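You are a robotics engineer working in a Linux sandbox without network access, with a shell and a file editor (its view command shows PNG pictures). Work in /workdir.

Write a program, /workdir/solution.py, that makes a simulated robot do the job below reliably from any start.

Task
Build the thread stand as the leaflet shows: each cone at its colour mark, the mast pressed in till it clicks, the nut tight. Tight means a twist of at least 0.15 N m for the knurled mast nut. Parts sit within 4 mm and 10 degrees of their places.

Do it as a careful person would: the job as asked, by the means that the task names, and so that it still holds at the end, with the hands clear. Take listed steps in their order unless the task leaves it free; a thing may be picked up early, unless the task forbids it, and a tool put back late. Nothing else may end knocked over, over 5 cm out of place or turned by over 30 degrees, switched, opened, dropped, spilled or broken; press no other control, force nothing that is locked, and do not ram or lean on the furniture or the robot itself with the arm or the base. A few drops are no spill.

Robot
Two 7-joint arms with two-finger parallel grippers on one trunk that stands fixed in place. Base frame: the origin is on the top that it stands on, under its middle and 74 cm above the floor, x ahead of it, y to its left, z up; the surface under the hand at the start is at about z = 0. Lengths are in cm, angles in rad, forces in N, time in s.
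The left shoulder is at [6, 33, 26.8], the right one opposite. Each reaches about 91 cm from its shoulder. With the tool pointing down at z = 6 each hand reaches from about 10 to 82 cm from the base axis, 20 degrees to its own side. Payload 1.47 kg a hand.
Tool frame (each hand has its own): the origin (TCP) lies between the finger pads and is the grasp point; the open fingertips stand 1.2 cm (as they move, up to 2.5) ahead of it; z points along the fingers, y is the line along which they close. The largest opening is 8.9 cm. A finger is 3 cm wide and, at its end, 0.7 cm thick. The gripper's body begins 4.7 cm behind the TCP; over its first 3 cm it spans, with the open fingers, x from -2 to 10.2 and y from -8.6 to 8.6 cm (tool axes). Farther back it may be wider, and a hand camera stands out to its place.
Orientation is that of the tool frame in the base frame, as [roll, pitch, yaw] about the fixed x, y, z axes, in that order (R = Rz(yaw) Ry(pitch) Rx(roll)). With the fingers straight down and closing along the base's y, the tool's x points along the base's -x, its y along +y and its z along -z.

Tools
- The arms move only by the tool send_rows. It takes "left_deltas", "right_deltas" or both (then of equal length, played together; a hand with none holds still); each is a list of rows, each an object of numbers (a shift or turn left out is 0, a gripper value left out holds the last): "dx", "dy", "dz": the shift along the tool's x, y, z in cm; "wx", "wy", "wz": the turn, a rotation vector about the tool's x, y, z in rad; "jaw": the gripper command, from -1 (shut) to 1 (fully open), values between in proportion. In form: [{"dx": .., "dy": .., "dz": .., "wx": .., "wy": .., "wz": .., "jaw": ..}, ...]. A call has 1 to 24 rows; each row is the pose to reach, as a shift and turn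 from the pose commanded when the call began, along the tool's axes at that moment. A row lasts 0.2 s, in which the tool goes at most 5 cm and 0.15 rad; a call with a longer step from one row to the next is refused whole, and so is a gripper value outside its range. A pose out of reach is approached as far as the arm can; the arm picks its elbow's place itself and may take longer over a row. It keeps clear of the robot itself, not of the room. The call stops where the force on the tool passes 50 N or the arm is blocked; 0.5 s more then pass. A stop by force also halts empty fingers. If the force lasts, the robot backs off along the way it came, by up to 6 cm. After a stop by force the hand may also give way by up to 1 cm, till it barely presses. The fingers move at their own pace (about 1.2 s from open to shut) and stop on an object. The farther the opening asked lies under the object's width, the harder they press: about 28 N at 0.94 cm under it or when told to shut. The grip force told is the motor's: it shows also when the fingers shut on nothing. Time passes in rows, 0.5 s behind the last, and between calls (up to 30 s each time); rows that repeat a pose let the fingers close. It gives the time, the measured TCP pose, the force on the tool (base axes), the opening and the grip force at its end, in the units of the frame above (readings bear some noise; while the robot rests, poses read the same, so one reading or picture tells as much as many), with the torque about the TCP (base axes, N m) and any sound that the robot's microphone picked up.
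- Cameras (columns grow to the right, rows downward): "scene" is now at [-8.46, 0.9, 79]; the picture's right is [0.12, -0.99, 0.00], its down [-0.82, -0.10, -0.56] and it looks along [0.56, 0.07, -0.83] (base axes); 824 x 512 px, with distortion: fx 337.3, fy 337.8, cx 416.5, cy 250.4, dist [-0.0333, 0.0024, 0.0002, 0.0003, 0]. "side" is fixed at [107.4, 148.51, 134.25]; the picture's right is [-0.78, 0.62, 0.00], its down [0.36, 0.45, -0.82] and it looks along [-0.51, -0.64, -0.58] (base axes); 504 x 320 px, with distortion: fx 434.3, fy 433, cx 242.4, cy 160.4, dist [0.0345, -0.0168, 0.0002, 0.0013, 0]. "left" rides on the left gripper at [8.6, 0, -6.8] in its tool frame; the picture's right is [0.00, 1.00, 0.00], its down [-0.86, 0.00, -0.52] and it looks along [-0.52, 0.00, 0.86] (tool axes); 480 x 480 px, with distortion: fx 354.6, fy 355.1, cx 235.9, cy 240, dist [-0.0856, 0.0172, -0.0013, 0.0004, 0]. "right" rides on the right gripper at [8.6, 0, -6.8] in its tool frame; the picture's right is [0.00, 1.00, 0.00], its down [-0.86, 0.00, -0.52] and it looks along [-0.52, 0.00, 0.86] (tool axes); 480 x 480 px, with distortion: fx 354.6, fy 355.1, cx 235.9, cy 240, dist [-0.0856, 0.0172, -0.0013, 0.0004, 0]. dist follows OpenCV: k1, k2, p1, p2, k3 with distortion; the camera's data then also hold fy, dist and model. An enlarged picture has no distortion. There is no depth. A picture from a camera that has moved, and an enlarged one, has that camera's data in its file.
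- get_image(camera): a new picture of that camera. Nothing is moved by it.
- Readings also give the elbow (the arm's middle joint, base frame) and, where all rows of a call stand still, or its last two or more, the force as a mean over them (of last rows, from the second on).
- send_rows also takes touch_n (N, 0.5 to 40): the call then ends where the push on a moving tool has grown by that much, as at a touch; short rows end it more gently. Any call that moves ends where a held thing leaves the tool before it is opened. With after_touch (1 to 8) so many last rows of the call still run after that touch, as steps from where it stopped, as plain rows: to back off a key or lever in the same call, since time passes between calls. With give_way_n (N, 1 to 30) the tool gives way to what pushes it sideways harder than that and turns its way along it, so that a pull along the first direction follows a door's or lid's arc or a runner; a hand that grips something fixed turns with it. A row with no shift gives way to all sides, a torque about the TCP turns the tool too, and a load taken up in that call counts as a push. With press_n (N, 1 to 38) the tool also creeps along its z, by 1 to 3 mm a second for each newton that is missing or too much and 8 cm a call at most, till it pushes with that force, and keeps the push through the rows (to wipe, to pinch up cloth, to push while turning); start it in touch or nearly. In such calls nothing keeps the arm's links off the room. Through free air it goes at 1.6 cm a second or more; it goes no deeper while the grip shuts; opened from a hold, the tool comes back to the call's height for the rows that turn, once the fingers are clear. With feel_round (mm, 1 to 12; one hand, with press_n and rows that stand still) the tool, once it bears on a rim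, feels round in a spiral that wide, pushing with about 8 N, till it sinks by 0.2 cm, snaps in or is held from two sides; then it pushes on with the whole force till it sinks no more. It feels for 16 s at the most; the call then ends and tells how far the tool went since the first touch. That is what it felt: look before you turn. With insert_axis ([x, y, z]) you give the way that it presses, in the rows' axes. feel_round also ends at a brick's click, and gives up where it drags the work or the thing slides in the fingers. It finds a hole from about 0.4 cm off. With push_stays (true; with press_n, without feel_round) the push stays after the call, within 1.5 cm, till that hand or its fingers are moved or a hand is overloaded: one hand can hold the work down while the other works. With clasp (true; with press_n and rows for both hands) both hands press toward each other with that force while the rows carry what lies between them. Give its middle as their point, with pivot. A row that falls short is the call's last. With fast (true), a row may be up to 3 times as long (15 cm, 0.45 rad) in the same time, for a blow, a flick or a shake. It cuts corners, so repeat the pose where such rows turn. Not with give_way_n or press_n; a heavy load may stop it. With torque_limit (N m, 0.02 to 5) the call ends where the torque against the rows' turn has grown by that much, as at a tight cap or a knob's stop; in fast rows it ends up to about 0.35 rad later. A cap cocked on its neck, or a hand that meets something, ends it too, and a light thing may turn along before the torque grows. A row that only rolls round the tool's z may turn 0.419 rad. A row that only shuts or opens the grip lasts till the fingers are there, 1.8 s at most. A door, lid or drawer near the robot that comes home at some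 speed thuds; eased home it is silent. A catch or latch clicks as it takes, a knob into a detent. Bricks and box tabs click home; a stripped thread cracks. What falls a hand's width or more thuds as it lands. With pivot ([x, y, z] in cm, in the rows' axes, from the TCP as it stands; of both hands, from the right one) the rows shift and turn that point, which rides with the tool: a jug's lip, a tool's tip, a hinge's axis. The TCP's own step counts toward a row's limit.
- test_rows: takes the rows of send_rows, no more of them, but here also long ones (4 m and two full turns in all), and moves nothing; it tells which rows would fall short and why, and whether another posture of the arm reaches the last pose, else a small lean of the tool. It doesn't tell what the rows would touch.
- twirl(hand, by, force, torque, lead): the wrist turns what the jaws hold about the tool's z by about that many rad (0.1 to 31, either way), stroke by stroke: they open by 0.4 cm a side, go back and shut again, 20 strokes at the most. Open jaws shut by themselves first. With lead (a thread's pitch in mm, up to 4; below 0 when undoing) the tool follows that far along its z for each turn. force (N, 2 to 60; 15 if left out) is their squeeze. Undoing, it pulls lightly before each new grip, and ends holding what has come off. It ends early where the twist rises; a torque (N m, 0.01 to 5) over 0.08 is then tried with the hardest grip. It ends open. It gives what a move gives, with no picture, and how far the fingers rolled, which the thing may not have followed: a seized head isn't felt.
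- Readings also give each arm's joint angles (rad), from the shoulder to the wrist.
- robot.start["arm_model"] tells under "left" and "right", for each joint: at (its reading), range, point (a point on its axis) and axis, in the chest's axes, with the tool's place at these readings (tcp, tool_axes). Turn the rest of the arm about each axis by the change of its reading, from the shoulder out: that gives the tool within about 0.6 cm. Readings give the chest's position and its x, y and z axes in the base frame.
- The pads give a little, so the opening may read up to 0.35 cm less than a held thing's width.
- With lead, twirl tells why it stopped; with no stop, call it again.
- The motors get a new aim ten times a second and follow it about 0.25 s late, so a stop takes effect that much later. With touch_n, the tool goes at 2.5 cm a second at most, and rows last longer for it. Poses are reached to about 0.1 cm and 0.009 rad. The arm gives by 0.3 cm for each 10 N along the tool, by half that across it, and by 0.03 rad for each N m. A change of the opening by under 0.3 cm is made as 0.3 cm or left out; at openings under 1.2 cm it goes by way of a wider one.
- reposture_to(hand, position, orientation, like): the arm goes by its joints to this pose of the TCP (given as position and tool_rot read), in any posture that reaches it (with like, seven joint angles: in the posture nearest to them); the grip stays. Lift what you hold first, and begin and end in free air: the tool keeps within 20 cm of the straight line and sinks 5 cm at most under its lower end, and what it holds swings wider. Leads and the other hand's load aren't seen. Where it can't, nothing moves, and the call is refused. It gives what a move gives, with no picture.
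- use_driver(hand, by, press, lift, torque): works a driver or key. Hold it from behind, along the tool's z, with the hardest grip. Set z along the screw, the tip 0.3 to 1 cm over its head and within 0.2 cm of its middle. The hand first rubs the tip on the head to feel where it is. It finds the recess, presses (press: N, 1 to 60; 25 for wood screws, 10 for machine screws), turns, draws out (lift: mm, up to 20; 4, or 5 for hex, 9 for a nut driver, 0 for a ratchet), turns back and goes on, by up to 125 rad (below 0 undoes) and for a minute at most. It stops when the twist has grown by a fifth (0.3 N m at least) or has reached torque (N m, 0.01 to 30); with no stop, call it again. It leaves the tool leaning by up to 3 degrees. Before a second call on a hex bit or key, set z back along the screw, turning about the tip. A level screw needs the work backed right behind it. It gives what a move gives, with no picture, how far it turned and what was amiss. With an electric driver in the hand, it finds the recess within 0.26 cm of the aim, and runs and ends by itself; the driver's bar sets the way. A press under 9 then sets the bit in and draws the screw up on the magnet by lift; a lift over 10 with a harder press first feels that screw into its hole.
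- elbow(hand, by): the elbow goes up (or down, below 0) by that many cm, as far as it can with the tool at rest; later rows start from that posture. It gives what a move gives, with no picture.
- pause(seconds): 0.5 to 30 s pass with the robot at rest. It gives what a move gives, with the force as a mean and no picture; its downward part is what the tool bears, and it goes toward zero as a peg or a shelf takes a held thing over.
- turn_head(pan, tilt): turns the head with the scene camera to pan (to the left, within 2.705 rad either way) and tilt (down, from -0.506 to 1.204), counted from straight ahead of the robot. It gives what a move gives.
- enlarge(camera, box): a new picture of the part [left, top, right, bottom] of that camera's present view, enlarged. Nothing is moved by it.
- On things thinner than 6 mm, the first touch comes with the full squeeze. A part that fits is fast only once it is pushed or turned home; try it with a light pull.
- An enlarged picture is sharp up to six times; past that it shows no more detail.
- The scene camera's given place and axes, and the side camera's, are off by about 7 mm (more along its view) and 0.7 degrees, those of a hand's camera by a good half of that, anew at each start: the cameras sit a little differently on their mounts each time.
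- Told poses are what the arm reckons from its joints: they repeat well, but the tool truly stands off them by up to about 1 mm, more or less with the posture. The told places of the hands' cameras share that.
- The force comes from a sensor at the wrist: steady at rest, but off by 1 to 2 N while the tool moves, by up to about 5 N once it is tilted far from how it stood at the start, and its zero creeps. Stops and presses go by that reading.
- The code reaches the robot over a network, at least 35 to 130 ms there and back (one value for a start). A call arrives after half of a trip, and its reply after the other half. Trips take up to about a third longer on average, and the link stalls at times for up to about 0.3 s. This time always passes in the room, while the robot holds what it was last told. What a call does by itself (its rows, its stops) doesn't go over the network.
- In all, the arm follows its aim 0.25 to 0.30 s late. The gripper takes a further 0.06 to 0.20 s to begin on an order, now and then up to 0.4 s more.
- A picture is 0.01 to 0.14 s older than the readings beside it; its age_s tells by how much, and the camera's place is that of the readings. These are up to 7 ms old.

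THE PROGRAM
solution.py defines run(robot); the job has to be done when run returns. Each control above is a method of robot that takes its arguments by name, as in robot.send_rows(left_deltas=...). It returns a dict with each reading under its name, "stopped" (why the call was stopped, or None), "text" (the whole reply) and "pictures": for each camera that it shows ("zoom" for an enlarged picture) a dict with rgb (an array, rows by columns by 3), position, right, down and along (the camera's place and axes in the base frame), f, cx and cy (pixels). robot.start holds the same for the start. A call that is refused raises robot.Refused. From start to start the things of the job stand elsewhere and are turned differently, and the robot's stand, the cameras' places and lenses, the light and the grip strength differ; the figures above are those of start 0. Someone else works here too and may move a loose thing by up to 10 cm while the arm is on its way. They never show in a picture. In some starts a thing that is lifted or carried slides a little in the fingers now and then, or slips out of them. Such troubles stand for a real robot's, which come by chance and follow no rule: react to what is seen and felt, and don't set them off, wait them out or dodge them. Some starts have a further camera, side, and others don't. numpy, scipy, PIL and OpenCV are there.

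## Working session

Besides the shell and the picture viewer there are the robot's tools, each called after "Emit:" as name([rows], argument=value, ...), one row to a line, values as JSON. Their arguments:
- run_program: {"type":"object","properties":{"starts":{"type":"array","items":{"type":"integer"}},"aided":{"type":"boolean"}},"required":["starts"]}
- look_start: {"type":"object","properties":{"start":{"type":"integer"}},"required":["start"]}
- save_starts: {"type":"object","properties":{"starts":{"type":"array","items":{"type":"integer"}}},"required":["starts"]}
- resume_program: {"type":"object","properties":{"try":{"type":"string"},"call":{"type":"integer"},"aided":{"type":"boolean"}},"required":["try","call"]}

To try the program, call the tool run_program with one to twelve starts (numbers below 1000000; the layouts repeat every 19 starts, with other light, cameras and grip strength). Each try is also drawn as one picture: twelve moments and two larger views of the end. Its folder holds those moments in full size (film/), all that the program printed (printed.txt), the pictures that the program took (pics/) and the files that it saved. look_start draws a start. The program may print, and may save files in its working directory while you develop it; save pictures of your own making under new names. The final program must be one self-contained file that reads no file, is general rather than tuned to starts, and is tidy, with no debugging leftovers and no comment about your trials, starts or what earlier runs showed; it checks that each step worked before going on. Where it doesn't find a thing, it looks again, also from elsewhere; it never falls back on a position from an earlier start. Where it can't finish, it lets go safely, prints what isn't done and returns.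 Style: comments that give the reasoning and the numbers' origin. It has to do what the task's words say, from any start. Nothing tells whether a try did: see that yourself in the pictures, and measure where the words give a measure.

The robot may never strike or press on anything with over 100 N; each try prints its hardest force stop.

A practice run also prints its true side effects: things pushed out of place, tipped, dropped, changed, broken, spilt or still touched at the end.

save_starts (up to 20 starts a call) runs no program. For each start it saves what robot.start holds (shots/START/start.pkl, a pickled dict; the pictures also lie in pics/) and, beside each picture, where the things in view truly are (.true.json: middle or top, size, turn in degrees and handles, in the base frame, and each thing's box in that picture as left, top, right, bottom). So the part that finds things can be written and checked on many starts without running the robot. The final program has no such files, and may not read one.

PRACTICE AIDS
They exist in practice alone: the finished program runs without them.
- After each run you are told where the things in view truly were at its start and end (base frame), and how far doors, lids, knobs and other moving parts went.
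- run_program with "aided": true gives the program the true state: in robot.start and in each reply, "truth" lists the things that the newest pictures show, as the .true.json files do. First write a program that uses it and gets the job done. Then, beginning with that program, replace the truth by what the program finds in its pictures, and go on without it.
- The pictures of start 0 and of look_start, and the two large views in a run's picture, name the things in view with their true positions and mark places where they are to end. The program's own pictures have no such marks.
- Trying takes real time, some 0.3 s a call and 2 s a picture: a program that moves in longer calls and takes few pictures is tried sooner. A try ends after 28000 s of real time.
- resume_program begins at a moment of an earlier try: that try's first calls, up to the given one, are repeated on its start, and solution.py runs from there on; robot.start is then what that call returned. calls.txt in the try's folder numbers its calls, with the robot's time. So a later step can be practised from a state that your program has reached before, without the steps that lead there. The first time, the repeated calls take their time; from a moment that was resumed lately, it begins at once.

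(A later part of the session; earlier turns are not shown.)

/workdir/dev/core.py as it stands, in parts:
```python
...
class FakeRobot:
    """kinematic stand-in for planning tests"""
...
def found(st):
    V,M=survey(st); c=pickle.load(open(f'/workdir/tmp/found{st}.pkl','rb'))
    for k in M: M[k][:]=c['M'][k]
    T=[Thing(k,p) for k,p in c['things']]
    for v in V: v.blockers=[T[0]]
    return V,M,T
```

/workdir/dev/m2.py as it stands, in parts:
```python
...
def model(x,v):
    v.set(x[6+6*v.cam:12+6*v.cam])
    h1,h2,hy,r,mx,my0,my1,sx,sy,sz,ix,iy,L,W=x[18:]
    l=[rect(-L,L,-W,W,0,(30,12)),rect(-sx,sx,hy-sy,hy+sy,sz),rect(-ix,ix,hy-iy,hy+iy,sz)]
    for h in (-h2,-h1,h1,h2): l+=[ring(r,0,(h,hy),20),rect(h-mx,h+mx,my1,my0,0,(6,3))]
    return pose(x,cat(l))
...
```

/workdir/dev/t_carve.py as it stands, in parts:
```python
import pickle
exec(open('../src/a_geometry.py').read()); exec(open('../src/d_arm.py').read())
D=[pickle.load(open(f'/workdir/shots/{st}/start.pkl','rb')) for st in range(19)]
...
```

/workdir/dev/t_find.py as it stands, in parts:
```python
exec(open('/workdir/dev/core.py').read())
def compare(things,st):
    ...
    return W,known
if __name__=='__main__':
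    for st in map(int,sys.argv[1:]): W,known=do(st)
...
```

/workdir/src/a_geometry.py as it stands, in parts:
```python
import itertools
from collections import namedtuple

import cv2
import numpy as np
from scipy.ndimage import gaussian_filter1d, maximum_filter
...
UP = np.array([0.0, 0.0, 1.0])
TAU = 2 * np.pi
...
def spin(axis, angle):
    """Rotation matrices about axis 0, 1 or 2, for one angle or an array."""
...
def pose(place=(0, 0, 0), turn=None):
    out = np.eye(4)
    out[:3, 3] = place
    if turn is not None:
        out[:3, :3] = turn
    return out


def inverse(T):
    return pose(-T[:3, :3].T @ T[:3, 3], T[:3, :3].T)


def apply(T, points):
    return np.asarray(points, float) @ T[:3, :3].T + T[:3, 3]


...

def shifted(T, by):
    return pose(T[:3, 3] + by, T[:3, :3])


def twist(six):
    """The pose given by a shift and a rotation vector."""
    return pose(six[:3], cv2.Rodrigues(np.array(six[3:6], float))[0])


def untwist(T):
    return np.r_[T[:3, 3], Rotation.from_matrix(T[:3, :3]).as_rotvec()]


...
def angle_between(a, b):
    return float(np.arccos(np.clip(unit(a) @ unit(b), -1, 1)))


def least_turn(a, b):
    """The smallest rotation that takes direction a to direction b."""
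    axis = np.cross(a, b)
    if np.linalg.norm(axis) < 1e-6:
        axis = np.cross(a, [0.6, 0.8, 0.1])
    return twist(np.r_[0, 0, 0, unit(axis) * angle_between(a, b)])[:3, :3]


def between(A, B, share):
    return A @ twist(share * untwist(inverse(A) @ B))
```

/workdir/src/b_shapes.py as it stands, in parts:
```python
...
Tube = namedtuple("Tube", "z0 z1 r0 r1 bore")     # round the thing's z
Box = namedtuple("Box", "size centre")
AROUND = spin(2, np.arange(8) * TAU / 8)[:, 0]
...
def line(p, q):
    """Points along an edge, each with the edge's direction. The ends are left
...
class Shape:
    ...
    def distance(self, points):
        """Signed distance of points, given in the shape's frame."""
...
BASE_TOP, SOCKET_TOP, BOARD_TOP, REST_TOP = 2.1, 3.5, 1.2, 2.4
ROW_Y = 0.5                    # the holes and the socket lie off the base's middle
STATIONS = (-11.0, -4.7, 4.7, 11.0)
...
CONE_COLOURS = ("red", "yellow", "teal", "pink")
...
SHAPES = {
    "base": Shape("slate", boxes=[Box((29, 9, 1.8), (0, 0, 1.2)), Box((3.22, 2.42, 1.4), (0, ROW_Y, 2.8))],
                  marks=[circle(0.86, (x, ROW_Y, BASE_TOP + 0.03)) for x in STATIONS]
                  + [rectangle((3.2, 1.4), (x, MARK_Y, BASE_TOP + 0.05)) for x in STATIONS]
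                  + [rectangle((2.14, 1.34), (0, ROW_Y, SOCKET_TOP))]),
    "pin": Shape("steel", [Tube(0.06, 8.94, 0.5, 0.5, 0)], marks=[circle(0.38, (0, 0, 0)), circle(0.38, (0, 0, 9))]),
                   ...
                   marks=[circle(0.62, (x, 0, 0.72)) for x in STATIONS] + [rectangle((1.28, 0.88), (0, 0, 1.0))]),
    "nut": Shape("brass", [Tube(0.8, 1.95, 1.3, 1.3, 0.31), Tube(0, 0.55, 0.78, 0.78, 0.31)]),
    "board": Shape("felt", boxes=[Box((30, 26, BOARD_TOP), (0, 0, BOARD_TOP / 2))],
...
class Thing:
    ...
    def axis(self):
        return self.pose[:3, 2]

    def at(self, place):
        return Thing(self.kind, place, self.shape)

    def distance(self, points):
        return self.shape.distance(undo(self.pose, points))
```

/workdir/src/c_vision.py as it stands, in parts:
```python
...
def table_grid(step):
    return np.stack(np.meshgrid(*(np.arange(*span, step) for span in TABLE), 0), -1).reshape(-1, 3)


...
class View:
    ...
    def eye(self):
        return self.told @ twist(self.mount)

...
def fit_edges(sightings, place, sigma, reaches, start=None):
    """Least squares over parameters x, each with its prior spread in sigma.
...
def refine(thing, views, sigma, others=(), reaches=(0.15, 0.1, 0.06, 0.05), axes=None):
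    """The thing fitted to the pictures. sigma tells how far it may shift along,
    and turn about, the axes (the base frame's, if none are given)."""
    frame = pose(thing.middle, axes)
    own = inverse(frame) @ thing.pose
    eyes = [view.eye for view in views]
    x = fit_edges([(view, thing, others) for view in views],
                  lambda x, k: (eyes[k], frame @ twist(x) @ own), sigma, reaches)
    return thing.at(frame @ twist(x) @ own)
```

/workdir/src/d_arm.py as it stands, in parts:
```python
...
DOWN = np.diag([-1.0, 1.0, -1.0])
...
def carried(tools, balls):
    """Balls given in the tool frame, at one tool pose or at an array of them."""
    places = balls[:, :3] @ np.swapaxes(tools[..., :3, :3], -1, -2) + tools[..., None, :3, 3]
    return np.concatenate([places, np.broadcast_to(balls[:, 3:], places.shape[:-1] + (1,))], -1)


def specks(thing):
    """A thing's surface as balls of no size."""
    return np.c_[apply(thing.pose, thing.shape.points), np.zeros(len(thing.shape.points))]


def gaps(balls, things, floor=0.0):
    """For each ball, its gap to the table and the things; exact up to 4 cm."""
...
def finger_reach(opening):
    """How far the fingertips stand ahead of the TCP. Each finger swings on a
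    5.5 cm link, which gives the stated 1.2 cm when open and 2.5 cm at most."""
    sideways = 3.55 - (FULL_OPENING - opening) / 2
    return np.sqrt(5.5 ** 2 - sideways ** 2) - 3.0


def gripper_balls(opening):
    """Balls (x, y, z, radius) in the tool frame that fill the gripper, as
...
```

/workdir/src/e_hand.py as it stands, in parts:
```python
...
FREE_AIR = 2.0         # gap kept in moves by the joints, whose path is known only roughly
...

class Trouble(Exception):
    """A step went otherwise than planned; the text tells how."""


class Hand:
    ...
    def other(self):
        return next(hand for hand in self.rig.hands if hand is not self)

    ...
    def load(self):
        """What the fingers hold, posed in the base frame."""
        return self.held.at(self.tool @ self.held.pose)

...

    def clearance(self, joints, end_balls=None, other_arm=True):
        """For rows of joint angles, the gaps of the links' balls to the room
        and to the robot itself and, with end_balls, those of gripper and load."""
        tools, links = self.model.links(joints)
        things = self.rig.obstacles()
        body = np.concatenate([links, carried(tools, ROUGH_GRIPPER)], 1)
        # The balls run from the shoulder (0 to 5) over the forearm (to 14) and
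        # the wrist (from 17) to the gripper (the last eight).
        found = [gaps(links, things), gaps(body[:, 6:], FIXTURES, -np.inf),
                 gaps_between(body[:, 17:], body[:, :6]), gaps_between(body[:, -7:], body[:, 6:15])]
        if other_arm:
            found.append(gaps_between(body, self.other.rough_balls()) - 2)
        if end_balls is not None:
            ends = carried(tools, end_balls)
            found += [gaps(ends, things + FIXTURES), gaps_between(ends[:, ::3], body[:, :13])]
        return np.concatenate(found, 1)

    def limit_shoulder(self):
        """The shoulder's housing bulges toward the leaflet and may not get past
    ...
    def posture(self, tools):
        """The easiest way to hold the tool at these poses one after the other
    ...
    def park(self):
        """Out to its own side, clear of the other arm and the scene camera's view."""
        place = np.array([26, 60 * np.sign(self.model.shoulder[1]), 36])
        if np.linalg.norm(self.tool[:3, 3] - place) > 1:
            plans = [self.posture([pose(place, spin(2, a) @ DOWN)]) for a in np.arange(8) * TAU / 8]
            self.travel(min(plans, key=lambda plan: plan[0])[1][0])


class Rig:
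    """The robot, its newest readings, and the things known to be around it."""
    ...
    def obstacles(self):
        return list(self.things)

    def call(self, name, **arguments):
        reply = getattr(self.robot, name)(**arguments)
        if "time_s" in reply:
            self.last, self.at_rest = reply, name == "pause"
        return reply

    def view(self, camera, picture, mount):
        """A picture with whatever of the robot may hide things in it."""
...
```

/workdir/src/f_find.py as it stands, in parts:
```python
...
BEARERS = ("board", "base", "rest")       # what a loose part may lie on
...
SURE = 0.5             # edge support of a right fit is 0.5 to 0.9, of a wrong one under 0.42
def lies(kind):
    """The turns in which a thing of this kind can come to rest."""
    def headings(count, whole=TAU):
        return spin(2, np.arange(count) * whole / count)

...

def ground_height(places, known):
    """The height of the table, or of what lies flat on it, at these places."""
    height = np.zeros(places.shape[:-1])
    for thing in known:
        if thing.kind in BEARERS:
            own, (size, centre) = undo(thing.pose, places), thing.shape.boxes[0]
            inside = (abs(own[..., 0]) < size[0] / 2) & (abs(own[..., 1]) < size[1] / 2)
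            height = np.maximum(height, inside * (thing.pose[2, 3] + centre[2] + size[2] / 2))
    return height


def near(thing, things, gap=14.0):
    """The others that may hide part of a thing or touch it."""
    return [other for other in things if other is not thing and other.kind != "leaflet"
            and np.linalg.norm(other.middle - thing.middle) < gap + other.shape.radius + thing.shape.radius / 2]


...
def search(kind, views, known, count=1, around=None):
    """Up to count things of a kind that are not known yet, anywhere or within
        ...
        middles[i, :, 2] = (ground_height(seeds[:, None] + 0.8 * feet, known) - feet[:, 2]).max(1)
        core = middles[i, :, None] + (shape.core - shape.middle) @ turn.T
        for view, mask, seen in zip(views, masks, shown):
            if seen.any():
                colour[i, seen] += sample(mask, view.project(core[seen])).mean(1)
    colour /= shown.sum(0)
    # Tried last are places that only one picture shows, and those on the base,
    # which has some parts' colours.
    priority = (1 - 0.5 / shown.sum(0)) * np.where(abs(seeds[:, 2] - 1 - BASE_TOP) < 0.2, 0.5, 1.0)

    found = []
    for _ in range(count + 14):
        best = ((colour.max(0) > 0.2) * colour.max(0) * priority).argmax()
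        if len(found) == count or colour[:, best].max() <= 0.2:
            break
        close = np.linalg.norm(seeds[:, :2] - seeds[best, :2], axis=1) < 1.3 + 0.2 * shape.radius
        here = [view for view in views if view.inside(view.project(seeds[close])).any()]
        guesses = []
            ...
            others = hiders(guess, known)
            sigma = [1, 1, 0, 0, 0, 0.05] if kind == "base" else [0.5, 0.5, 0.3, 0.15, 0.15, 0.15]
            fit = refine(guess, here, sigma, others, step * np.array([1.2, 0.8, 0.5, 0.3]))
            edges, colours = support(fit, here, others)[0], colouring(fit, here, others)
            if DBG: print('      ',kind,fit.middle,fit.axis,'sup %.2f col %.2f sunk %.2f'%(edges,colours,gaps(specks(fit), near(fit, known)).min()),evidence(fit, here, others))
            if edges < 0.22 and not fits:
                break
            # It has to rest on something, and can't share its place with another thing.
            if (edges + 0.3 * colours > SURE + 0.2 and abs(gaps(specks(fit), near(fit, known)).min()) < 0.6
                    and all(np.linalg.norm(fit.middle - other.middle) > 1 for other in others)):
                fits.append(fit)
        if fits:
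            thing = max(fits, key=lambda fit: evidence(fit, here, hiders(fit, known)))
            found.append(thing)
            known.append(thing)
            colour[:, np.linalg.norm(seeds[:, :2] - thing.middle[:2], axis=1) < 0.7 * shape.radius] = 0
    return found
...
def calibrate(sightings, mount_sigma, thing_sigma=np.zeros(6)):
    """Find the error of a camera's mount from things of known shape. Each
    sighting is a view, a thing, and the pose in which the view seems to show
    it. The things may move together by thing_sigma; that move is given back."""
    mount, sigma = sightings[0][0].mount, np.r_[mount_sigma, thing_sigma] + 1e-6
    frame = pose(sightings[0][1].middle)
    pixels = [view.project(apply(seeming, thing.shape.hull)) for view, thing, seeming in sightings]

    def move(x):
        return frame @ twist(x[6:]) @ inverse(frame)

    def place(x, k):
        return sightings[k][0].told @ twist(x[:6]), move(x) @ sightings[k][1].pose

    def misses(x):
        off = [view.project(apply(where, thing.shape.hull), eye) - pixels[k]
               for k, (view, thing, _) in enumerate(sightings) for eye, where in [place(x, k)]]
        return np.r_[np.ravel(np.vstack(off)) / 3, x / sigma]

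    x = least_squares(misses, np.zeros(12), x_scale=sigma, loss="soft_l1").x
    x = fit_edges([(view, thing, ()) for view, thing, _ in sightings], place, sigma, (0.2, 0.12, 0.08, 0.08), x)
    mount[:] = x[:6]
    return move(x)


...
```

View /workdir/tmp/m.jpg

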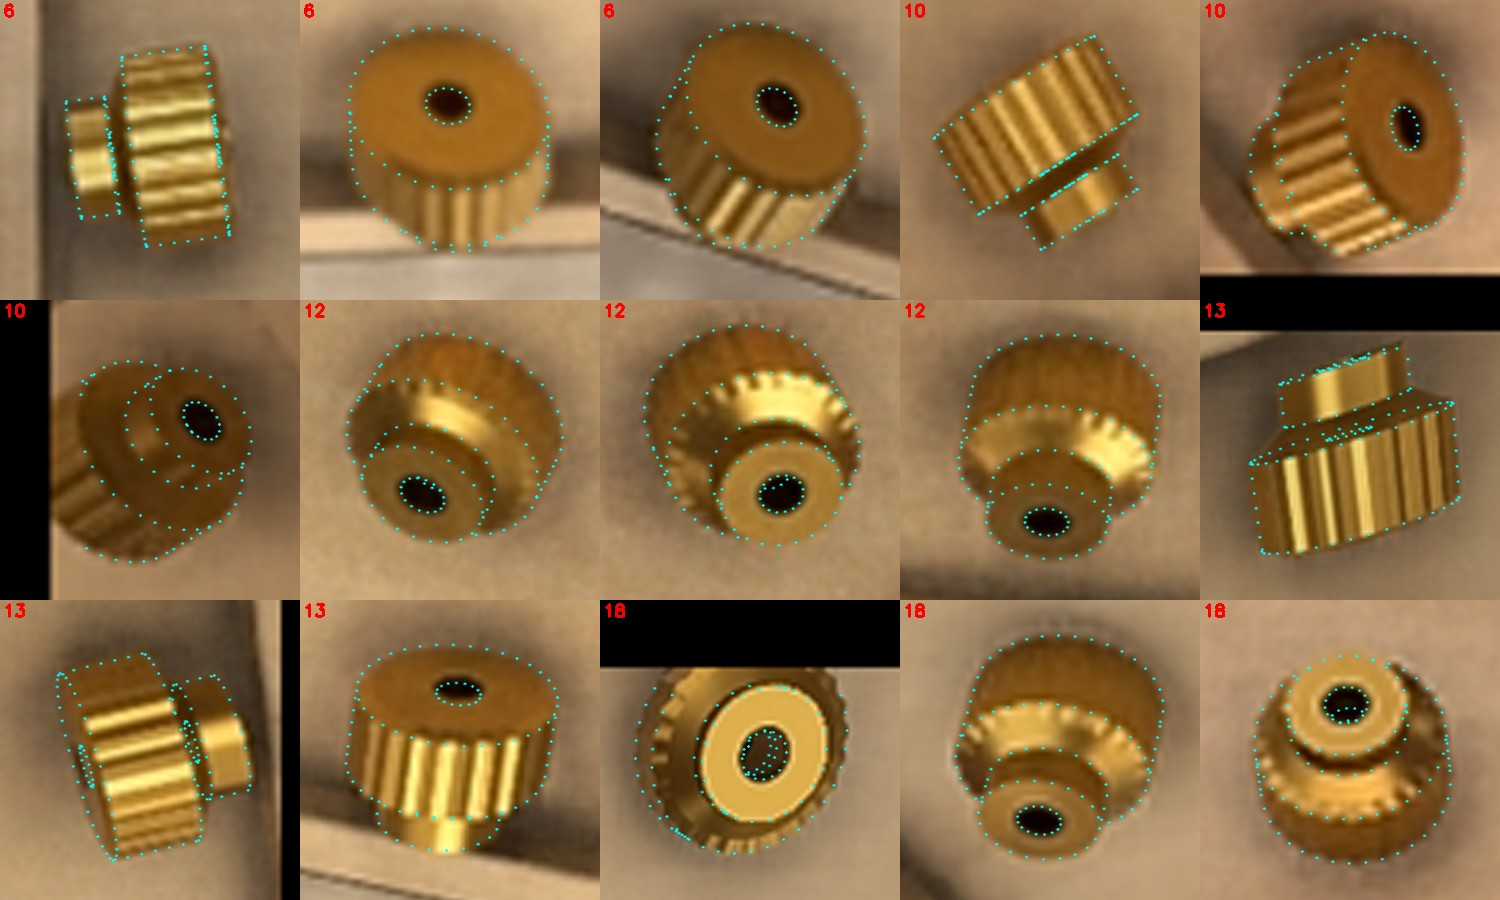

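```bash
cd /workdir
python3 - <<'E'
s=open('src/b_shapes.py').read()
s=s.replace('''[Tube(0.8, 1.95, 1.3, 1.3, 0.31), Tube(0, 0.55, 0.78, 0.78, 0.31)]''','''[Tube(0.8, 1.9, 1.28, 1.28, 0.29), Tube(0, 0.5, 0.78, 0.78, 0.29),
                           Tube(0.48, 0.82, 0.72, 1.25, 0.29)]''')
open('src/b_shapes.py','w').write(s)
s=open('src/a_geometry.py').read()
s=s.replace('''def untwist(T):''','''def about(frame, six):
    """The move given by a shift along, and a turn about, a frame's axes."""
    return frame @ twist(six) @ inverse(frame)


def untwist(T):''')
s=s.replace('''def shifted(T, by):
    return pose(T[:3, 3] + by, T[:3, :3])''','''def shifted(T, by):
    out = T.copy()
    out[..., :3, 3] += by
    return out''')
open('src/a_geometry.py','w').write(s)
s=open('src/f_find.py').read()
s=s.replace('''            if (edges + 0.3 * colours > SURE + 0.2 and abs''','''            if (edges + 0.3 * colours > need[best] and abs''')
s=s.replace('''    priority = (1 - 0.5 / shown.sum(0)) * np.where(abs(seeds[:, 2] - 1 - BASE_TOP) < 0.2, 0.5, 1.0)
''','''    on_base = abs(seeds[:, 2] - 1 - BASE_TOP) < 0.2
    priority, need = (1 - 0.5 / shown.sum(0)) * (1 - 0.5 * on_base), SURE + 0.2 + 0.15 * on_base
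''')
s=s.replace('''    def move(x):
        return frame @ twist(x[6:]) @ inverse(frame)

''','').replace("move(x) @ sightings","about(frame, x[6:]) @ sightings").replace("return move(x)","return about(frame, x[6:])")
s=s.replace('''def ground_height(places, known):
    """The height of the table, or of what lies flat on it, at these places."""''','''def ground_height(places, known, inset=0.0):
    """The height of the table, or of what lies flat on it, at these places."""''').replace('''(abs(own[..., 0]) < size[0] / 2) & (abs(own[..., 1]) < size[1] / 2)''','''(abs(own[..., :2]) < np.divide(size[:2], 2) - inset).all(-1)''')
s=s.replace('''def near(''','''def settled(thing, known):
    """The thing laid exactly on what bears it: pictures tell a height to 2 mm
    only, and a lean to 3 degrees."""
    middle, turn = thing.middle, thing.pose[:3, :3]
    level = UP * np.sign(thing.axis[2])
    if angle_between(thing.axis, level) < 0.05:
        turn = least_turn(thing.axis, level) @ turn
    place = pose(middle - turn @ thing.shape.middle, turn)
    points = apply(place, np.vstack([thing.shape.points, thing.shape.hull, thing.shape.fixed_edges[:, :3]]))
    gap = (points[:, 2] - ground_height(points, known, 0.15)).min()
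    return thing.at(shifted(place, -gap * UP)) if abs(gap) < 0.45 else thing


def near(''')
open('src/f_find.py','w').write(s)
s=open('src/c_vision.py').read()
s=s.replace('''    frame = pose(thing.middle, axes)
    own = inverse(frame) @ thing.pose
    eyes = [view.eye for view in views]
    x = fit_edges([(view, thing, others) for view in views],
                  lambda x, k: (eyes[k], frame @ twist(x) @ own), sigma, reaches)
    return thing.at(frame @ twist(x) @ own)''','''    frame, eyes = pose(thing.middle, axes), [view.eye for view in views]
    x = fit_edges([(view, thing, others) for view in views],
                  lambda x, k: (eyes[k], about(frame, x) @ thing.pose), sigma, reaches)
    return thing.at(about(frame, x) @ thing.pose)''')
open('src/c_vision.py','w').write(s)
E
cat > src/g_plan.py <<'E'


# ---------------------------------------------------------------------------
# Choosing grasps. A hand always comes straight down to a grasp or a seat and
# leaves straight up, so a lying part is stood up by a grasp that leans.
# ---------------------------------------------------------------------------

Grasp = namedtuple("Grasp", "cost tool width")            # tool is posed in the part's frame
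Stop = namedtuple("Stop", "cost tool hover joints")       # joints hold the tool at hover
Plan = namedtuple("Plan", "cost hand grasp pick seats")

# For each part: the stretch of its z that the pads may hold, and the heights
# on it that they aim at.
HOLDS = {
    "pin": ((0, 9), (7.3, 4.5)),
    "saucer": ((0, 1.2), (0.75,)),
    "holder": ((0, 3.4), (1.7, 2.5)),
    **{colour: ((0.72, 7.5), (5.2, 3.8)) for colour in CONE_COLOURS},
    "mast": ((0, 16.5), (14.5, 12.5, 8.5)),
    "guide": ((0, 1.0), (0.35,)),
    "nut": ((0.8, 1.9), (1.15, 1.4)),
}
# Points of a pad (across it, back from the tip) that may meet such a height.
# Those near a corner let a leaning finger hold what lies close to the table.
PAD_POINTS = ((0, 1.4), (0, 0.85), (0, 0.55), (0, 0.33), (0.85, 0.6), (-0.85, 0.6))
LEAST_PLAY = 0.8       # the open jaws exceed a part's width by this much at least


@lru_cache(maxsize=None)
def grasps(kind):
    """Grasps that close along the part's y, at every lean about that line."""
    shape, ((low, high), heights), found = SHAPES[kind], HOLDS[kind], []
    levels = np.arange(low + 0.025, high, 0.05)
    across = np.arange(0, 3, 0.02)
    solid = shape.distance(levels[:, None, None] * UP + across[:, None] * [0, 1, 0]) <= 0.005
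    widths = 2 * (solid * across).max(1)
    for lean, height, (x, back) in itertools.product(np.arange(-11, 13) * np.pi / 12, heights, PAD_POINTS):
        turn = spin(1, lean) @ DOWN
        # How deep inside the 3 by 4 cm pad each level of the part lies.
        on_pad = (levels - height)[:, None] * turn[2] + [x, 0, -back]
        inside = np.minimum(np.minimum(1.5 - abs(on_pad[:, 0]), -0.1 - on_pad[:, 2]), 4.1 + on_pad[:, 2])
        width = widths[inside > 0].max()
        tool = pose(height * UP - turn @ [x, 0, finger_reach(width) - back], turn)
        if shape.distance(carried(tool, gripper_balls(width + LEAST_PLAY))[:, :3]).min() < 0.6:
            continue
        hold = min(0.05 * np.clip(inside, 0, 0.6).sum(), 1.2)
        found.append(Grasp(0.5 / (hold + 0.05) + 0.1 * heights.index(height), tool, width))
    return found


def alike(thing):
    """Turns about its z that leave a part looking the same. For a round part
    that lies, one of them puts its y level."""
    if thing.shape.boxes:
        return np.array([pose(turn=spin(2, angle)) for angle in (0, np.pi)])
    level = np.arctan2(thing.pose[2, 1], thing.pose[2, 0]) if abs(thing.axis[2]) < 0.999 else 0.0
    return np.array([pose(turn=spin(2, level + angle)) for angle in np.arange(24) * TAU / 24])


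def way_gaps(tools, opening, things, rises):
    """For each tool pose, the gripper's least gap on its way straight up."""
    balls = carried(tools, gripper_balls(opening))
    return np.min([gaps(balls + [0, 0, rise, 0], things).min(-1) for rise in rises], 0)


def best_stop(hand, part, tools, width, limit=np.inf):
    """Of these tool poses at which a part is taken or let go, the one with the
    most room and the easiest posture, or None if none costs under the limit."""
    things = hand.rig.obstacles()
    cost = 1 - tools[:, 2, 2] ** 2 * (tools[:, 2, 2] < 0)
    cost = 1.2 * cost ** 2 + 0.4 * cost
    tools, cost = tools[cost < limit], cost[cost < limit]
    # Heights are known best, so the fingers may come closest to what bears the part.
    flat = [thing for thing in things if thing.kind in BEARERS]
    solid = [thing for thing in things if thing.kind not in BEARERS and thing is not part]
    for opening, around, rises, least, ample in (
            (width, flat, (0,), 0.12, 0.25), (width + LEAST_PLAY, flat, (0,), 0.12, 0.25),
            (width + LEAST_PLAY, solid, (0, 0.7, 1.5, 3, 4.5, 6, 8), 0.15, 0.9)):
        if not len(tools):
            return None
        gap = way_gaps(shifted(tools, 0), opening, around, rises) if around is flat else \
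            np.min([gaps(carried(tools, gripper_balls(opening)) + [0, 0, rise, 0], around, -np.inf).min(-1)
                    for rise in rises], 0)
        cost = cost + np.where(gap < least, np.inf, 1.5 * np.clip((ample - gap) / (ample - least), 0, 1) ** 2)
        tools, cost = tools[cost < limit], cost[cost < limit]

    best, ends = None, gripper_balls(width + LEAST_PLAY)
    for i in np.argsort(cost):
        if cost[i] >= limit:
            break
        lowest = min((carried(tools[i], ends) @ [0, 0, 1, -1]).min(), specks(part)[:, 2].min())
        hover = shifted(tools[i], max(CRUISE - lowest, 5.0) * UP)
        strain, chain = hand.posture([tools[i], between(tools[i], hover, 0.5), hover])
        if cost[i] + 0.4 * strain < limit:
            best = Stop(cost[i] + 0.4 * strain, tools[i], hover, chain[-1])
            limit = best.cost - 0.05
    return best


def best_seat(hand, seats, grasp, limit=np.inf):
    """The best stop for letting go at any of the seats (extra cost, part)."""
    best = None
    for extra, seat in seats:
        stop = best_stop(hand, seat, seat.pose @ alike(seat) @ grasp.tool, grasp.width, limit - extra)
        if stop is not None:
            best = stop._replace(cost=stop.cost + extra)
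            limit = best.cost
    return best


def plan_carry(hands, part, seats, upright_hand=False):
    """The cheapest way to take a part and set it at one of the seats without
    a new grasp, or None."""
    def least_lean(thing, grasp):
        return np.arccos(np.clip(-(thing.pose @ alike(thing) @ grasp.tool)[:, 2, 2].min(), -1, 1))

    options = []
    for grasp in grasps(part.kind):
        leans = np.array([least_lean(part, grasp), least_lean(seats[0][1], grasp)])
        if leans[0] < 1.35 and leans[1] < (0.01 if upright_hand else 1.6):
            options.append((grasp.cost + (1.2 * np.sin(leans) ** 4 + 0.4 * np.sin(leans) ** 2).sum(), grasp))
    best, limit = None, 9.0
    for bound, grasp in sorted(options, key=lambda option: option[0]):
        # Postures always cost something, and a slightly better plan isn't worth the search.
        if bound + 0.4 > limit:
            break
        for hand in hands:
            pick = best_stop(hand, part, part.pose @ alike(part) @ grasp.tool, grasp.width, limit - grasp.cost)
            seat = pick and best_seat(hand, seats, grasp, limit - grasp.cost - pick.cost)
            if seat:
                limit = grasp.cost + pick.cost + seat.cost
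                best = Plan(limit, hand, grasp, pick, seats)
    return best


def free_spots(part, things):
    """Level places with room all round, in easy reach of both arms first."""
    others = [thing for thing in things if thing is not part]
    places = table_grid(1.5)
    places = places[(places[:, 0] > 33) & (places[:, 0] < 63) & (abs(places[:, 1]) < 55)]
    heights = ground_height(places[:, None] + (part.shape.radius + 1.5) * AROUND, others)
    places[:, 2] = heights.max(1)
    places = places[(np.ptp(heights, axis=1) < 0.1) & (places[:, 2] < BOARD_TOP + 0.1)]
    room = np.min([thing.distance(places + 1.5 * UP) for thing in others if thing.kind != "board"], 0)
    merit = np.minimum(room, 9) - 0.07 * abs(places[:, 1]) - 0.15 * abs(places[:, 0] - 47)
    merit[room < part.shape.radius + 1.5] = -np.inf
    spots = []
    while len(spots) < 4 and np.isfinite(merit).any():
        spots.append(places[merit.argmax()])
        merit[np.linalg.norm(places - spots[-1], axis=1) < 9] = -np.inf
    return spots


def resting_seats(part, spot, standing):
    """The part standing at a spot, or lying there in several headings."""
    taper = next(((t.r0 - t.r1) / (t.z1 - t.z0) for t in part.shape.tubes[:1]), 0.0)
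    turns = [np.eye(3)] if standing else spin(2, np.arange(8) * TAU / 8) @ spin(0, np.pi / 2 + taper)
    if part.kind == "guide":
        turns = spin(2, np.arange(4) * np.pi / 4)
    seats = []
    for turn in turns:
        place = pose(spot - turn @ part.shape.middle, turn)
        seats.append((0.0, part.at(shifted(place, (spot[2] - apply(place, part.shape.hull)[:, 2].min()) * UP))))
    return seats


def plan_part(rig, part, seats, upright_hand=False, detours=2):
    """The next carry that brings a part toward its seat. Where no single grasp
    will do, the part is first set down at a free spot: standing if it can be,
    else on its side, which is half way for one that lies upside down."""
    plan = plan_carry(rig.hands, part, seats, upright_hand)
    if plan is not None or detours == 0:
        return plan
    stable = part.kind not in ("pin", "mast"), part.kind not in ("saucer", "guide")
    for standing in itertools.compress((True, False), stable):
        for spot in free_spots(part, rig.things):
            for rest in resting_seats(part, spot, standing):
                plan = plan_carry(rig.hands, part, [rest])
                if plan is not None:
                    with rig.supposing(part, rest[1]):
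                        if plan_part(rig, rest[1], seats, upright_hand, 0 if standing else detours - 1):
                            return plan
    return None
E
python3 - <<'E'
s=open('/workdir/src/a_geometry.py').read()
s=s.replace("from collections import namedtuple\n","from collections import namedtuple\nfrom contextlib import contextmanager\nfrom functools import lru_cache\n")
open('/workdir/src/a_geometry.py','w').write(s)
s=open('/workdir/src/e_hand.py').read()
s=s.replace('''

class Trouble(''','''# No loose part is taller than a pin in its cup. Hands and loads travel above
# that height everywhere, since a thing may have been moved unseen.
CLUTTER = Thing("clutter", pose((50, 0, 0)), Shape(boxes=[Box((44, 140, 10.3), (0, 0, 5.15))]))
CRUISE = 10.3 + FREE_AIR + 0.2


class Trouble(''')
s=s.replace('''    def clearance(self, joints, end_balls=None, other_arm=True):
        """For rows of joint angles, the gaps of the links' balls to the room
        and to the robot itself and, with end_balls, those of gripper and load."""
        tools, links = self.model.links(joints)
        things = self.rig.obstacles()
''','''    def clearance(self, joints, end_balls=None, other_arm=True):
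        """For rows of joint angles, the gaps of the links' balls to the room
        and to the robot itself and, for a travel, those of gripper and load."""
        tools, links = self.model.links(joints)
        things = self.rig.obstacles()
        if end_balls is not None:
            things += [CLUTTER] + ([self.other.load] if self.other.held else [])
''')
s=s.replace('''    def call(self, name''','''    def replace(self, old, new):
        self.things[self.things.index(old)] = new
        return new

    @contextmanager
    def supposing(self, old, new):
        """For planning: the things as they would be with one of them moved."""
        self.replace(old, new)
        try:
            yield
        finally:
            self.replace(new, old)

    def call(self, name''')
open('/workdir/src/e_hand.py','w').write(s)
E
cat > dev/t_plan2.py <<'E'
exec(open('/workdir/dev/core.py').read())
def scene(st):
    c=pickle.load(open(f'/workdir/tmp/found{st}.pkl','rb')); T=[Thing(k,p) for k,p in c['things']]
    if st==17: T=[t for t in T if t.kind!='nut']+[Thing('nut',pose((45.9,10.2,1.28),spin(0,np.pi/2)))]
    return [settled(t,T) if t.kind in HOLDS else t for t in T]
def seat_list(base):
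    o=[]
    for kind,z in (('pin',0.6),('saucer',2.1),('holder',2.35)): o+=[(kind,(x,ROW_Y,z)) for x in STATIONS]
    o+=[(c,(x,ROW_Y,2.35)) for c,x in zip(CONE_COLOURS,STATIONS)]+[('mast',(0,ROW_Y,1)),('guide',(0,ROW_Y,17.5)),('nut',(0,ROW_Y,18.5))]
    return [Thing(k,base.pose@pose(p)) for k,p in o]
if __name__=='__main__':
  for st in map(int,sys.argv[1:]):
    rig=Rig(FakeRobot(st)); rig.things=scene(st); base=rig.things[1]; done=[]; t0=time.time(); o=[]
    for h in rig.hands: h.limit_shoulder(); h.park()
    for seat in seat_list(base):
        seats=[(0,seat)]+([(c,seat.at(shifted(seat.pose,z*UP))) for z,c in ((.4,.15),(.8,.4))] if seat.kind=='saucer' else [])
        parts=[t for t in rig.things if t.kind==seat.kind and t not in done]; part=parts[0]; t1=time.time(); s=''
        for n in range(4):
            plan=plan_part(rig,part,seats,seat.kind=='nut')
            if plan is None: s+=f' FAIL{part.middle}'; break
            lean=np.degrees(np.arccos(np.clip(-plan.pick.tool[2,2],-1,1)))
            s+=f"{'' if n==0 else '>'}{plan.hand.name[0]}{plan.cost:.1f}"+(f'/{lean:.0f}' if lean>5 else '')
            if plan.seats is seats: break
            part=rig.replace(part,plan.seats[0][1])
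        if time.time()-t1>8: s+=f'({time.time()-t1:.0f}s)'
        o.append(seat.kind[:2]+':'+s); done.append(rig.replace(part,seat))
    print(st,'t%.0f'%(time.time()-t0),*o,flush=True)
E
export OMP_NUM_THREADS=1; timeout 550 python3 dev/t_plan2.py 0 1 2 > tmp/o1 2>&1 & timeout 550 python3 dev/t_plan2.py 12 13 14 > tmp/o2 2>&1; wait; cat tmp/o1 tmp/o2
```

```text
0 t26 pi:r0.5 pi:r0.5 pi:l0.5 pi:l0.5 sa:r1.9/30 sa:r2.5 sa:r2.5 sa:r2.6 ho:l0.9 ho:r0.9 ho:r4.5/20 ho:l5.3/21 re:l0.5 ye:l0.6 te:l0.5 pi:l0.5 ma: FAIL[51.78 44.57  2.98] gu:l1.1 nu:l0.9
1 t38 pi:r0.6 pi:r0.6 pi:r0.5 pi:r0.5 sa:r2.5 sa:r2.5 sa:r1.8/25 sa:r2.5 ho:l0.9 ho:r0.6>l5.3/21(10s) ho:r4.6/20 ho:r1.1 re:l0.6 ye:r0.5 te:l0.5 pi:l0.8 ma: FAIL[54.64 39.32  2.93] gu:l0.9 nu:l0.9
2 t21 pi:r0.5 pi:r0.5 pi:r0.5 pi:r0.7 sa:r2.3/15 sa:r2.5 sa:r1.8/25 sa:r2.4/15 ho:r0.9 ho:r0.9 ho:l4.0/19 ho:r4.5/19 re:l0.5 ye:l1.8/23 te:l0.5 pi:l0.6 ma: FAIL[55.43 27.16  2.92] gu:l0.9 nu:r0.8
12 t327 pi:r0.5 pi:r0.5 pi:r0.5 pi:r0.5 sa:r2.6 sa:r2.5 sa:r2.5 sa:r2.5 ho:l1.0(9s) ho:r3.9/18 ho:l0.5>l1.1/6>l1.1/6>l1.1/6(145s) ho:l0.6/6>l1.1/6>l1.1/6>l1.1/6(119s) re:l0.5 ye:l0.5 te:l0.5 pi:l0.5 ma: FAIL[55.89 33.04  2.95] gu:l0.9 nu: FAIL[51.21 15.64  0.95](39s)
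13 t33 pi:r0.6 pi:r0.5 pi:r0.5 pi:r0.5 sa:r2.6 sa:r2.5 sa:r2.5 sa:r2.6 ho:r0.9 ho:r0.8 ho:r0.9 ho:r4.7/20 re:l0.5 ye:r0.5 te:l0.5 pi:l0.6 ma: FAIL[53.9  27.42  2.96] gu:l0.9 nu:r0.9>l5.8/15>r0.8(13s)
14 t31 pi:l0.5 pi:r0.5 pi:l0.5 pi:l0.5 sa:r2.5 sa:r2.5 sa:r1.7/15 sa:l2.9 ho:r0.9 ho:r0.9 ho:r1.2(9s) ho:l0.9 re:l0.6 ye:l0.6 te:l0.6 pi:l0.6 ma: FAIL[53.18 48.65  2.93] gu:l1.1 nu:l0.9
```

```bash
cd /workdir; python3 - <<'E'
s=open('src/g_plan.py').read()
a=s.index("@lru_cache"); b=s.index("def alike")
s=s[:a]+'''@lru_cache(maxsize=None)
def grasps(kind):
    """Grasps that close square to the part's z, at every lean about the line
    along which they close."""
    shape, ((low, high), heights), found = SHAPES[kind], HOLDS[kind], []
    levels, across = np.arange(low + 0.025, high, 0.05), np.arange(0, 3, 0.02)
    for facing in spin(2, [0, np.pi / 2] if kind == "mast" else [0]):
        solid = shape.distance(levels[:, None, None] * UP + across[:, None] * facing[:, 1]) <= 0.005
        widths = 2 * (solid * across).max(1)
        for lean, height, (x, back) in itertools.product(np.arange(-11, 13) * np.pi / 12, heights, PAD_POINTS):
            turn = facing @ spin(1, lean) @ DOWN
            # How deep inside the 3 by 4 cm pad each level of the part lies.
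            on_pad = (levels - height)[:, None] * turn[2] + [x, 0, -back]
            inside = np.minimum(np.minimum(1.55 - abs(on_pad[:, 0]), -0.1 - on_pad[:, 2]), 4.1 + on_pad[:, 2])
            width = widths[inside > 0].max()
            tool = pose(height * UP - turn @ [x, 0, finger_reach(width) - back], turn)
            hold = min(0.05 * np.clip(inside, 0, 0.6).sum(), 1.2)
            if gaps(carried(tool, gripper_balls(width + LEAST_PLAY)), [Thing(kind, pose())], -np.inf).min() > 0.25:
                found.append(Grasp(0.5 / (hold + 0.05) + 0.1 * heights.index(height), tool, width))
    return found


'''+s[b:]
a=s.index("def way_gaps"); b=s.index("def free_spots")
s=s[:a]+'''def lean_cost(tools):
    """An upright hand is the most exact and sees best; a level one costs 2."""
    lean = np.arccos(np.clip(-tools[..., 2, 2], -1, 1))
    return np.where(lean < 1.6, 0.8 * lean ** 2, np.inf)


def room(tools, opening, things, floor=-np.inf, rises=(0, 0.7, 1.5, 3, 4.5, 6, 8)):
    """For each tool pose, the gripper's least gap on its way straight up."""
    balls = carried(tools, gripper_balls(opening))
    return np.min([gaps(balls + [0, 0, rise, 0], things, floor).min(-1) for rise in rises], 0)


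def best_stop(hand, part, grasp, limit=np.inf):
    """Of all alike ways to hold a part with this grasp where it is, the one
    with the most room and the easiest posture; None if it costs over the limit."""
    flat = [thing for thing in hand.rig.things if thing.kind in BEARERS]
    solid = [thing for thing in hand.rig.things if thing.kind not in BEARERS and thing is not part]
    tools, wide = part.pose @ alike(part) @ grasp.tool, grasp.width + LEAST_PLAY
    cost = lean_cost(tools)
    # Heights are known best, so the fingers may come closest to what bears the
    # part. They reach farthest when shut.
    for least, ample, way in ((0.12, 0.25, (grasp.width, flat, 0, [0])), (0.12, 0.25, (wide, flat, 0, [0])),
                              (0.15, 0.9, (wide, solid))):
        tools, cost = tools[cost < limit], cost[cost < limit]
        if not len(tools):
            return None
        gap = room(tools, *way)
        cost = cost + np.where(gap < least, np.inf, np.clip((ample - gap) / (ample - least), 0, 1) ** 2)

    best = None
    for i in np.argsort(cost):
        if cost[i] >= limit:
            break
        lowest = min((carried(tools[i], gripper_balls(wide)) @ [0, 0, 1, -1]).min(), specks(part)[:, 2].min())
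        hover = shifted(tools[i], max(CRUISE - lowest, 5.0) * UP)
        strain, chain = hand.posture([tools[i], between(tools[i], hover, 0.5), hover])
        if cost[i] + 0.4 * strain < limit:
            best = Stop(cost[i] + 0.4 * strain, part, tools[i], hover, chain[-1])
            limit = best.cost - 0.05
    return best


def best_seat(hand, seats, grasp, limit=np.inf):
    """The best stop for letting go at any of the seats (extra cost, part)."""
    best = None
    for extra, seat in seats:
        stop = best_stop(hand, seat, grasp, limit - extra)
        if stop is not None:
            best = stop._replace(cost=stop.cost + extra)
            limit = best.cost
    return best


def plan_carry(hands, part, seats, picks, from_above=False):
    """The cheapest way to take a part and set it at one of the seats without a
    new grasp, or None. picks keeps what was worked out for taking this part."""
    options = []
    for number, grasp in enumerate(grasps(part.kind)):
        leans = [lean_cost(thing.pose @ alike(thing) @ grasp.tool).min() for thing in (part, seats[0][1])]
        if not (from_above and leans[1] > 0.001):
            options.append((grasp.cost + sum(leans), number, grasp))
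    best, limit = None, 8.0
    for bound, number, grasp in sorted(options):
        # Postures always cost something, and a slightly better plan isn't worth the search.
        if bound + 0.4 > limit:
            break
        for hand in hands:
            if (hand, number) not in picks:
                picks[hand, number] = best_stop(hand, part, grasp)
            pick = picks[hand, number]
            seat = pick and best_seat(hand, seats, grasp, limit - grasp.cost - pick.cost)
            if seat:
                limit = grasp.cost + pick.cost + seat.cost
                best = Plan(limit, hand, grasp, pick, seats)
    return best


'''+s[b:]
a=s.index("def plan_part")
s=s[:a]+'''def plan_part(rig, part, seats, from_above=False, detours=2):
    """The next carry that brings a part toward its seat. Where no single grasp
    will do, the part is first set down at a free spot, standing or on its side.
    One that lies upside down may need both."""
    picks = {}
    plan = plan_carry(rig.hands, part, seats, picks, from_above)
    lies_at_rest = [True] * (part.kind not in ("pin", "mast")) + [False] * (part.kind not in ("saucer", "guide"))
    for further in range(detours):
        for spot, standing in itertools.product(free_spots(part, rig.things), lies_at_rest):
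            for rest in resting_seats(part, spot, standing):
                if plan is not None:
                    return plan
                plan = plan_carry(rig.hands, part, [rest], picks)
                with rig.supposing(part, rest[1]):
                    plan = plan and plan_part(rig, rest[1], seats, from_above, further) and plan
    return plan
'''
s=s.replace('''Stop = namedtuple("Stop", "cost tool hover joints")  ''','''Stop = namedtuple("Stop", "cost part tool hover joints")  ''')
s=s.replace('''(1.15, 1.4)),''','''(1.15, 1.4, 0.95)),''').replace("(0.85, 0.6), (-0.85, 0.6))","(0.7, 0.6), (-0.7, 0.6), (-1.05, 0.7))")
s=s.replace("    room = np.min([thing.dist","    space = np.min([thing.dist").replace("np.minimum(room, 9)","np.minimum(space, 9)").replace("merit[room <","merit[space <")
open('src/g_plan.py','w').write(s)
s=open('dev/t_plan2.py').read()
s=s.replace("((.4,.15),(.8,.4))] if seat.kind=='saucer'","((.4,.15),(.8,.3),(1.3,.6))] if seat.kind in('saucer','holder')")
open('dev/t_plan2.py','w').write(s)
E
export OMP_NUM_THREADS=1; timeout 550 python3 dev/t_plan2.py 0 1 2 3 4 5 6 7 8 9 > tmp/o1 2>&1 & timeout 550 python3 dev/t_plan2.py 12 13 14 15 16 17 18 10 11 > tmp/o2 2>&1; wait; cat tmp/o1 tmp/o2 | sed 's/pi:[rl]0.[5-7] //g'
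```

```text
0 t37 sa:r1.9/15 sa:r2.1 sa:r2.1 sa:r2.2 ho:r0.8 ho:r0.8 ho:r3.0/65 ho:l3.1/21 re:l0.5 ye:l0.6 te:l0.5 ma:l1.9/46 gu:l1.1 nu:l0.9
1 t53 sa:r2.2 sa:r2.1 sa:r1.7/8 sa:r2.2 ho:r0.8 ho:r0.6>r3.1/66(17s) ho:r3.2/20 ho:r0.9/15(8s) re:l0.6 ye:r0.5 te:l0.5 pi:l0.8 ma:l1.8/45 gu:l0.9 nu:l0.8
2 t34 sa:r2.1/15 sa:r2.2 sa:r1.8/7 sa:r2.2/15 ho:r0.8 ho:r0.8 ho:l3.1/19 ho:r3.6/19 re:l0.5 ye:l1.7/23 te:l0.5 ma:l1.7/45 gu:l0.9 nu:r0.8
3 t24 sa:r2.1 sa:r2.1 sa:l2.2 sa:r2.2 ho:r0.8 ho:r0.8 ho:r0.8 ho:r0.8 re:l0.6 ye:l0.6 te:l0.5 ma:l1.9/45 gu:l0.9 nu:l0.9/7
4 t37 sa:r2.2 sa:r1.7/8 sa:r2.2 sa:r1.7/11 ho:r0.8 ho:r0.8 ho:r3.9/20 ho:r3.4/19 re:l0.6/15 ye:r0.5 te:l0.7 ma:l1.7/45 gu:l0.9 nu:l0.9
5 t27 sa:r2.2 sa:r2.1 sa:r2.1 sa:r2.1 ho:r0.8 ho:r0.8 ho:r0.8 ho:l3.0/19 re:l0.5 ye:l2.2/19 te:l0.5 ma:l1.9/45 gu:l0.9 nu:l1.0
6 t53 sa:r2.2 sa:r2.1 sa:r2.4 sa:r2.2 ho:r0.8 ho:l0.8/7 ho:r3.1/64 ho:r4.2/20 re:l0.6 ye:r0.5 te:l0.5 ma:l1.9/45 gu:l0.9 nu:l3.9/17>l0.8(24s)
7 t52 sa:r2.1 sa:r2.1 sa:r1.7/15 sa:l2.2 ho:r0.8 ho:l0.6>r3.2/21(15s) ho:l0.8 ho:l3.6/20 re:l0.5 ye:l0.6 te:l0.6 ma:l1.8/45 gu:l0.9 nu:l0.9
8 t54 sa:r2.1 sa:r2.2 sa:r1.7/15 sa:r2.1 ho:r0.9 ho:l0.5>r3.3/66(17s) ho:r3.6/19 ho:r3.7/19 re:l0.5 ye:r0.5 te:l0.7 ma:l1.7/45 gu:l0.9 nu:r0.8
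9 t37 sa:r2.2 sa:r2.1 sa:r1.7/9 sa:r1.8/15 ho:r0.8 ho:l0.5>l3.2/21(11s) ho:l0.8 ho:r3.1/64 re:l0.6 ye:l1.7/34 te:l0.7 ma:l1.7/45 gu:l0.9 nu:l1.1
12 t106 sa:r2.3 sa:r2.1 sa:r2.1 sa:r2.2 ho:r0.8 ho:r3.1/18 ho:l0.8>r3.2/21(19s) ho:r0.6/6>l3.2/21(17s) re:l0.5 ye:l0.5 te:l0.5 ma:l1.8/45 gu:l0.9 nu: FAIL[51.21 15.64  0.95](38s)
13 t66 sa:r2.2 sa:r2.1 sa:r2.1 sa:r2.1 ho:r0.8 ho:r0.8 ho:r0.8 ho:r3.8/20 re:l0.5 ye:r0.5 te:l0.5 ma:l1.8/45 gu:l0.9 nu:r0.9>l4.2/15>r0.8(43s)
14 t29 sa:r2.1 sa:r2.1 sa:r1.7/15 sa:l2.6 ho:r0.8 ho:r0.8 ho:r0.9/15 ho:l0.8 re:l0.6 ye:l0.6 te:l0.6 ma:l1.8/45 gu:l1.1 nu:l0.9
15 t27 sa:r2.2 sa:l2.1 sa:r2.2 sa:r1.8/8 ho:r0.8 ho:r0.8 ho:r0.8 ho:r0.8 re:l0.5 ye:l1.5/41 te:l0.7/7 ma:l1.7/45 gu:l0.9 nu:l0.8
16 t39 sa:r2.2 sa:r2.2 sa:r2.2 sa:l1.9/15 ho:r0.8 ho:r0.8 ho:r4.0/20 ho:r2.9/46 re:l0.6/15 ye:r0.5 te:l0.5 ma:l1.7/45 gu:l0.9 nu:r0.8
17 t57 sa:r2.2 sa:r2.1 sa:r1.8/7 sa:r1.9/10 ho:r0.8 ho:r0.9 ho:r0.8 ho:r3.1/63 re:l0.5 ye:r0.5 te:l0.6 ma:l1.8/44 gu:l0.9 nu:l3.7/15>l0.8(30s)
18 t87 sa:r2.1 sa:r2.2 sa:r2.3 sa:r2.2 ho:r0.9(9s) ho:r0.9 ho: FAIL[ 46.78 -32.1    1.04](21s) ho:r4.2/20>r0.8(12s) re:r0.6 ye:r0.5 te:l0.5 ma:l1.6/45 gu:l1.0/15 nu: FAIL[42.94 -1.73  0.95](28s)
10 t23 sa:l2.1 sa:r1.7/8 sa:r2.2 sa:r2.2 ho:r0.9/15 ho:r0.8 ho:r0.8 ho:r0.8 re:l0.6 ye:l0.5 te:l0.7 ma:l1.8/45 gu:l1.0 nu:r3.2/15>l0.8
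11 t16 sa:r2.2 sa:r2.1 sa:r1.7/8 sa:r1.7/16 ho:r0.8 ho:l0.8 ho:r0.8 ho:l3.7/19 re:l0.6 ye:l0.6 te:l0.6 ma:l1.9/45 gu:l0.9 nu:l1.0
```

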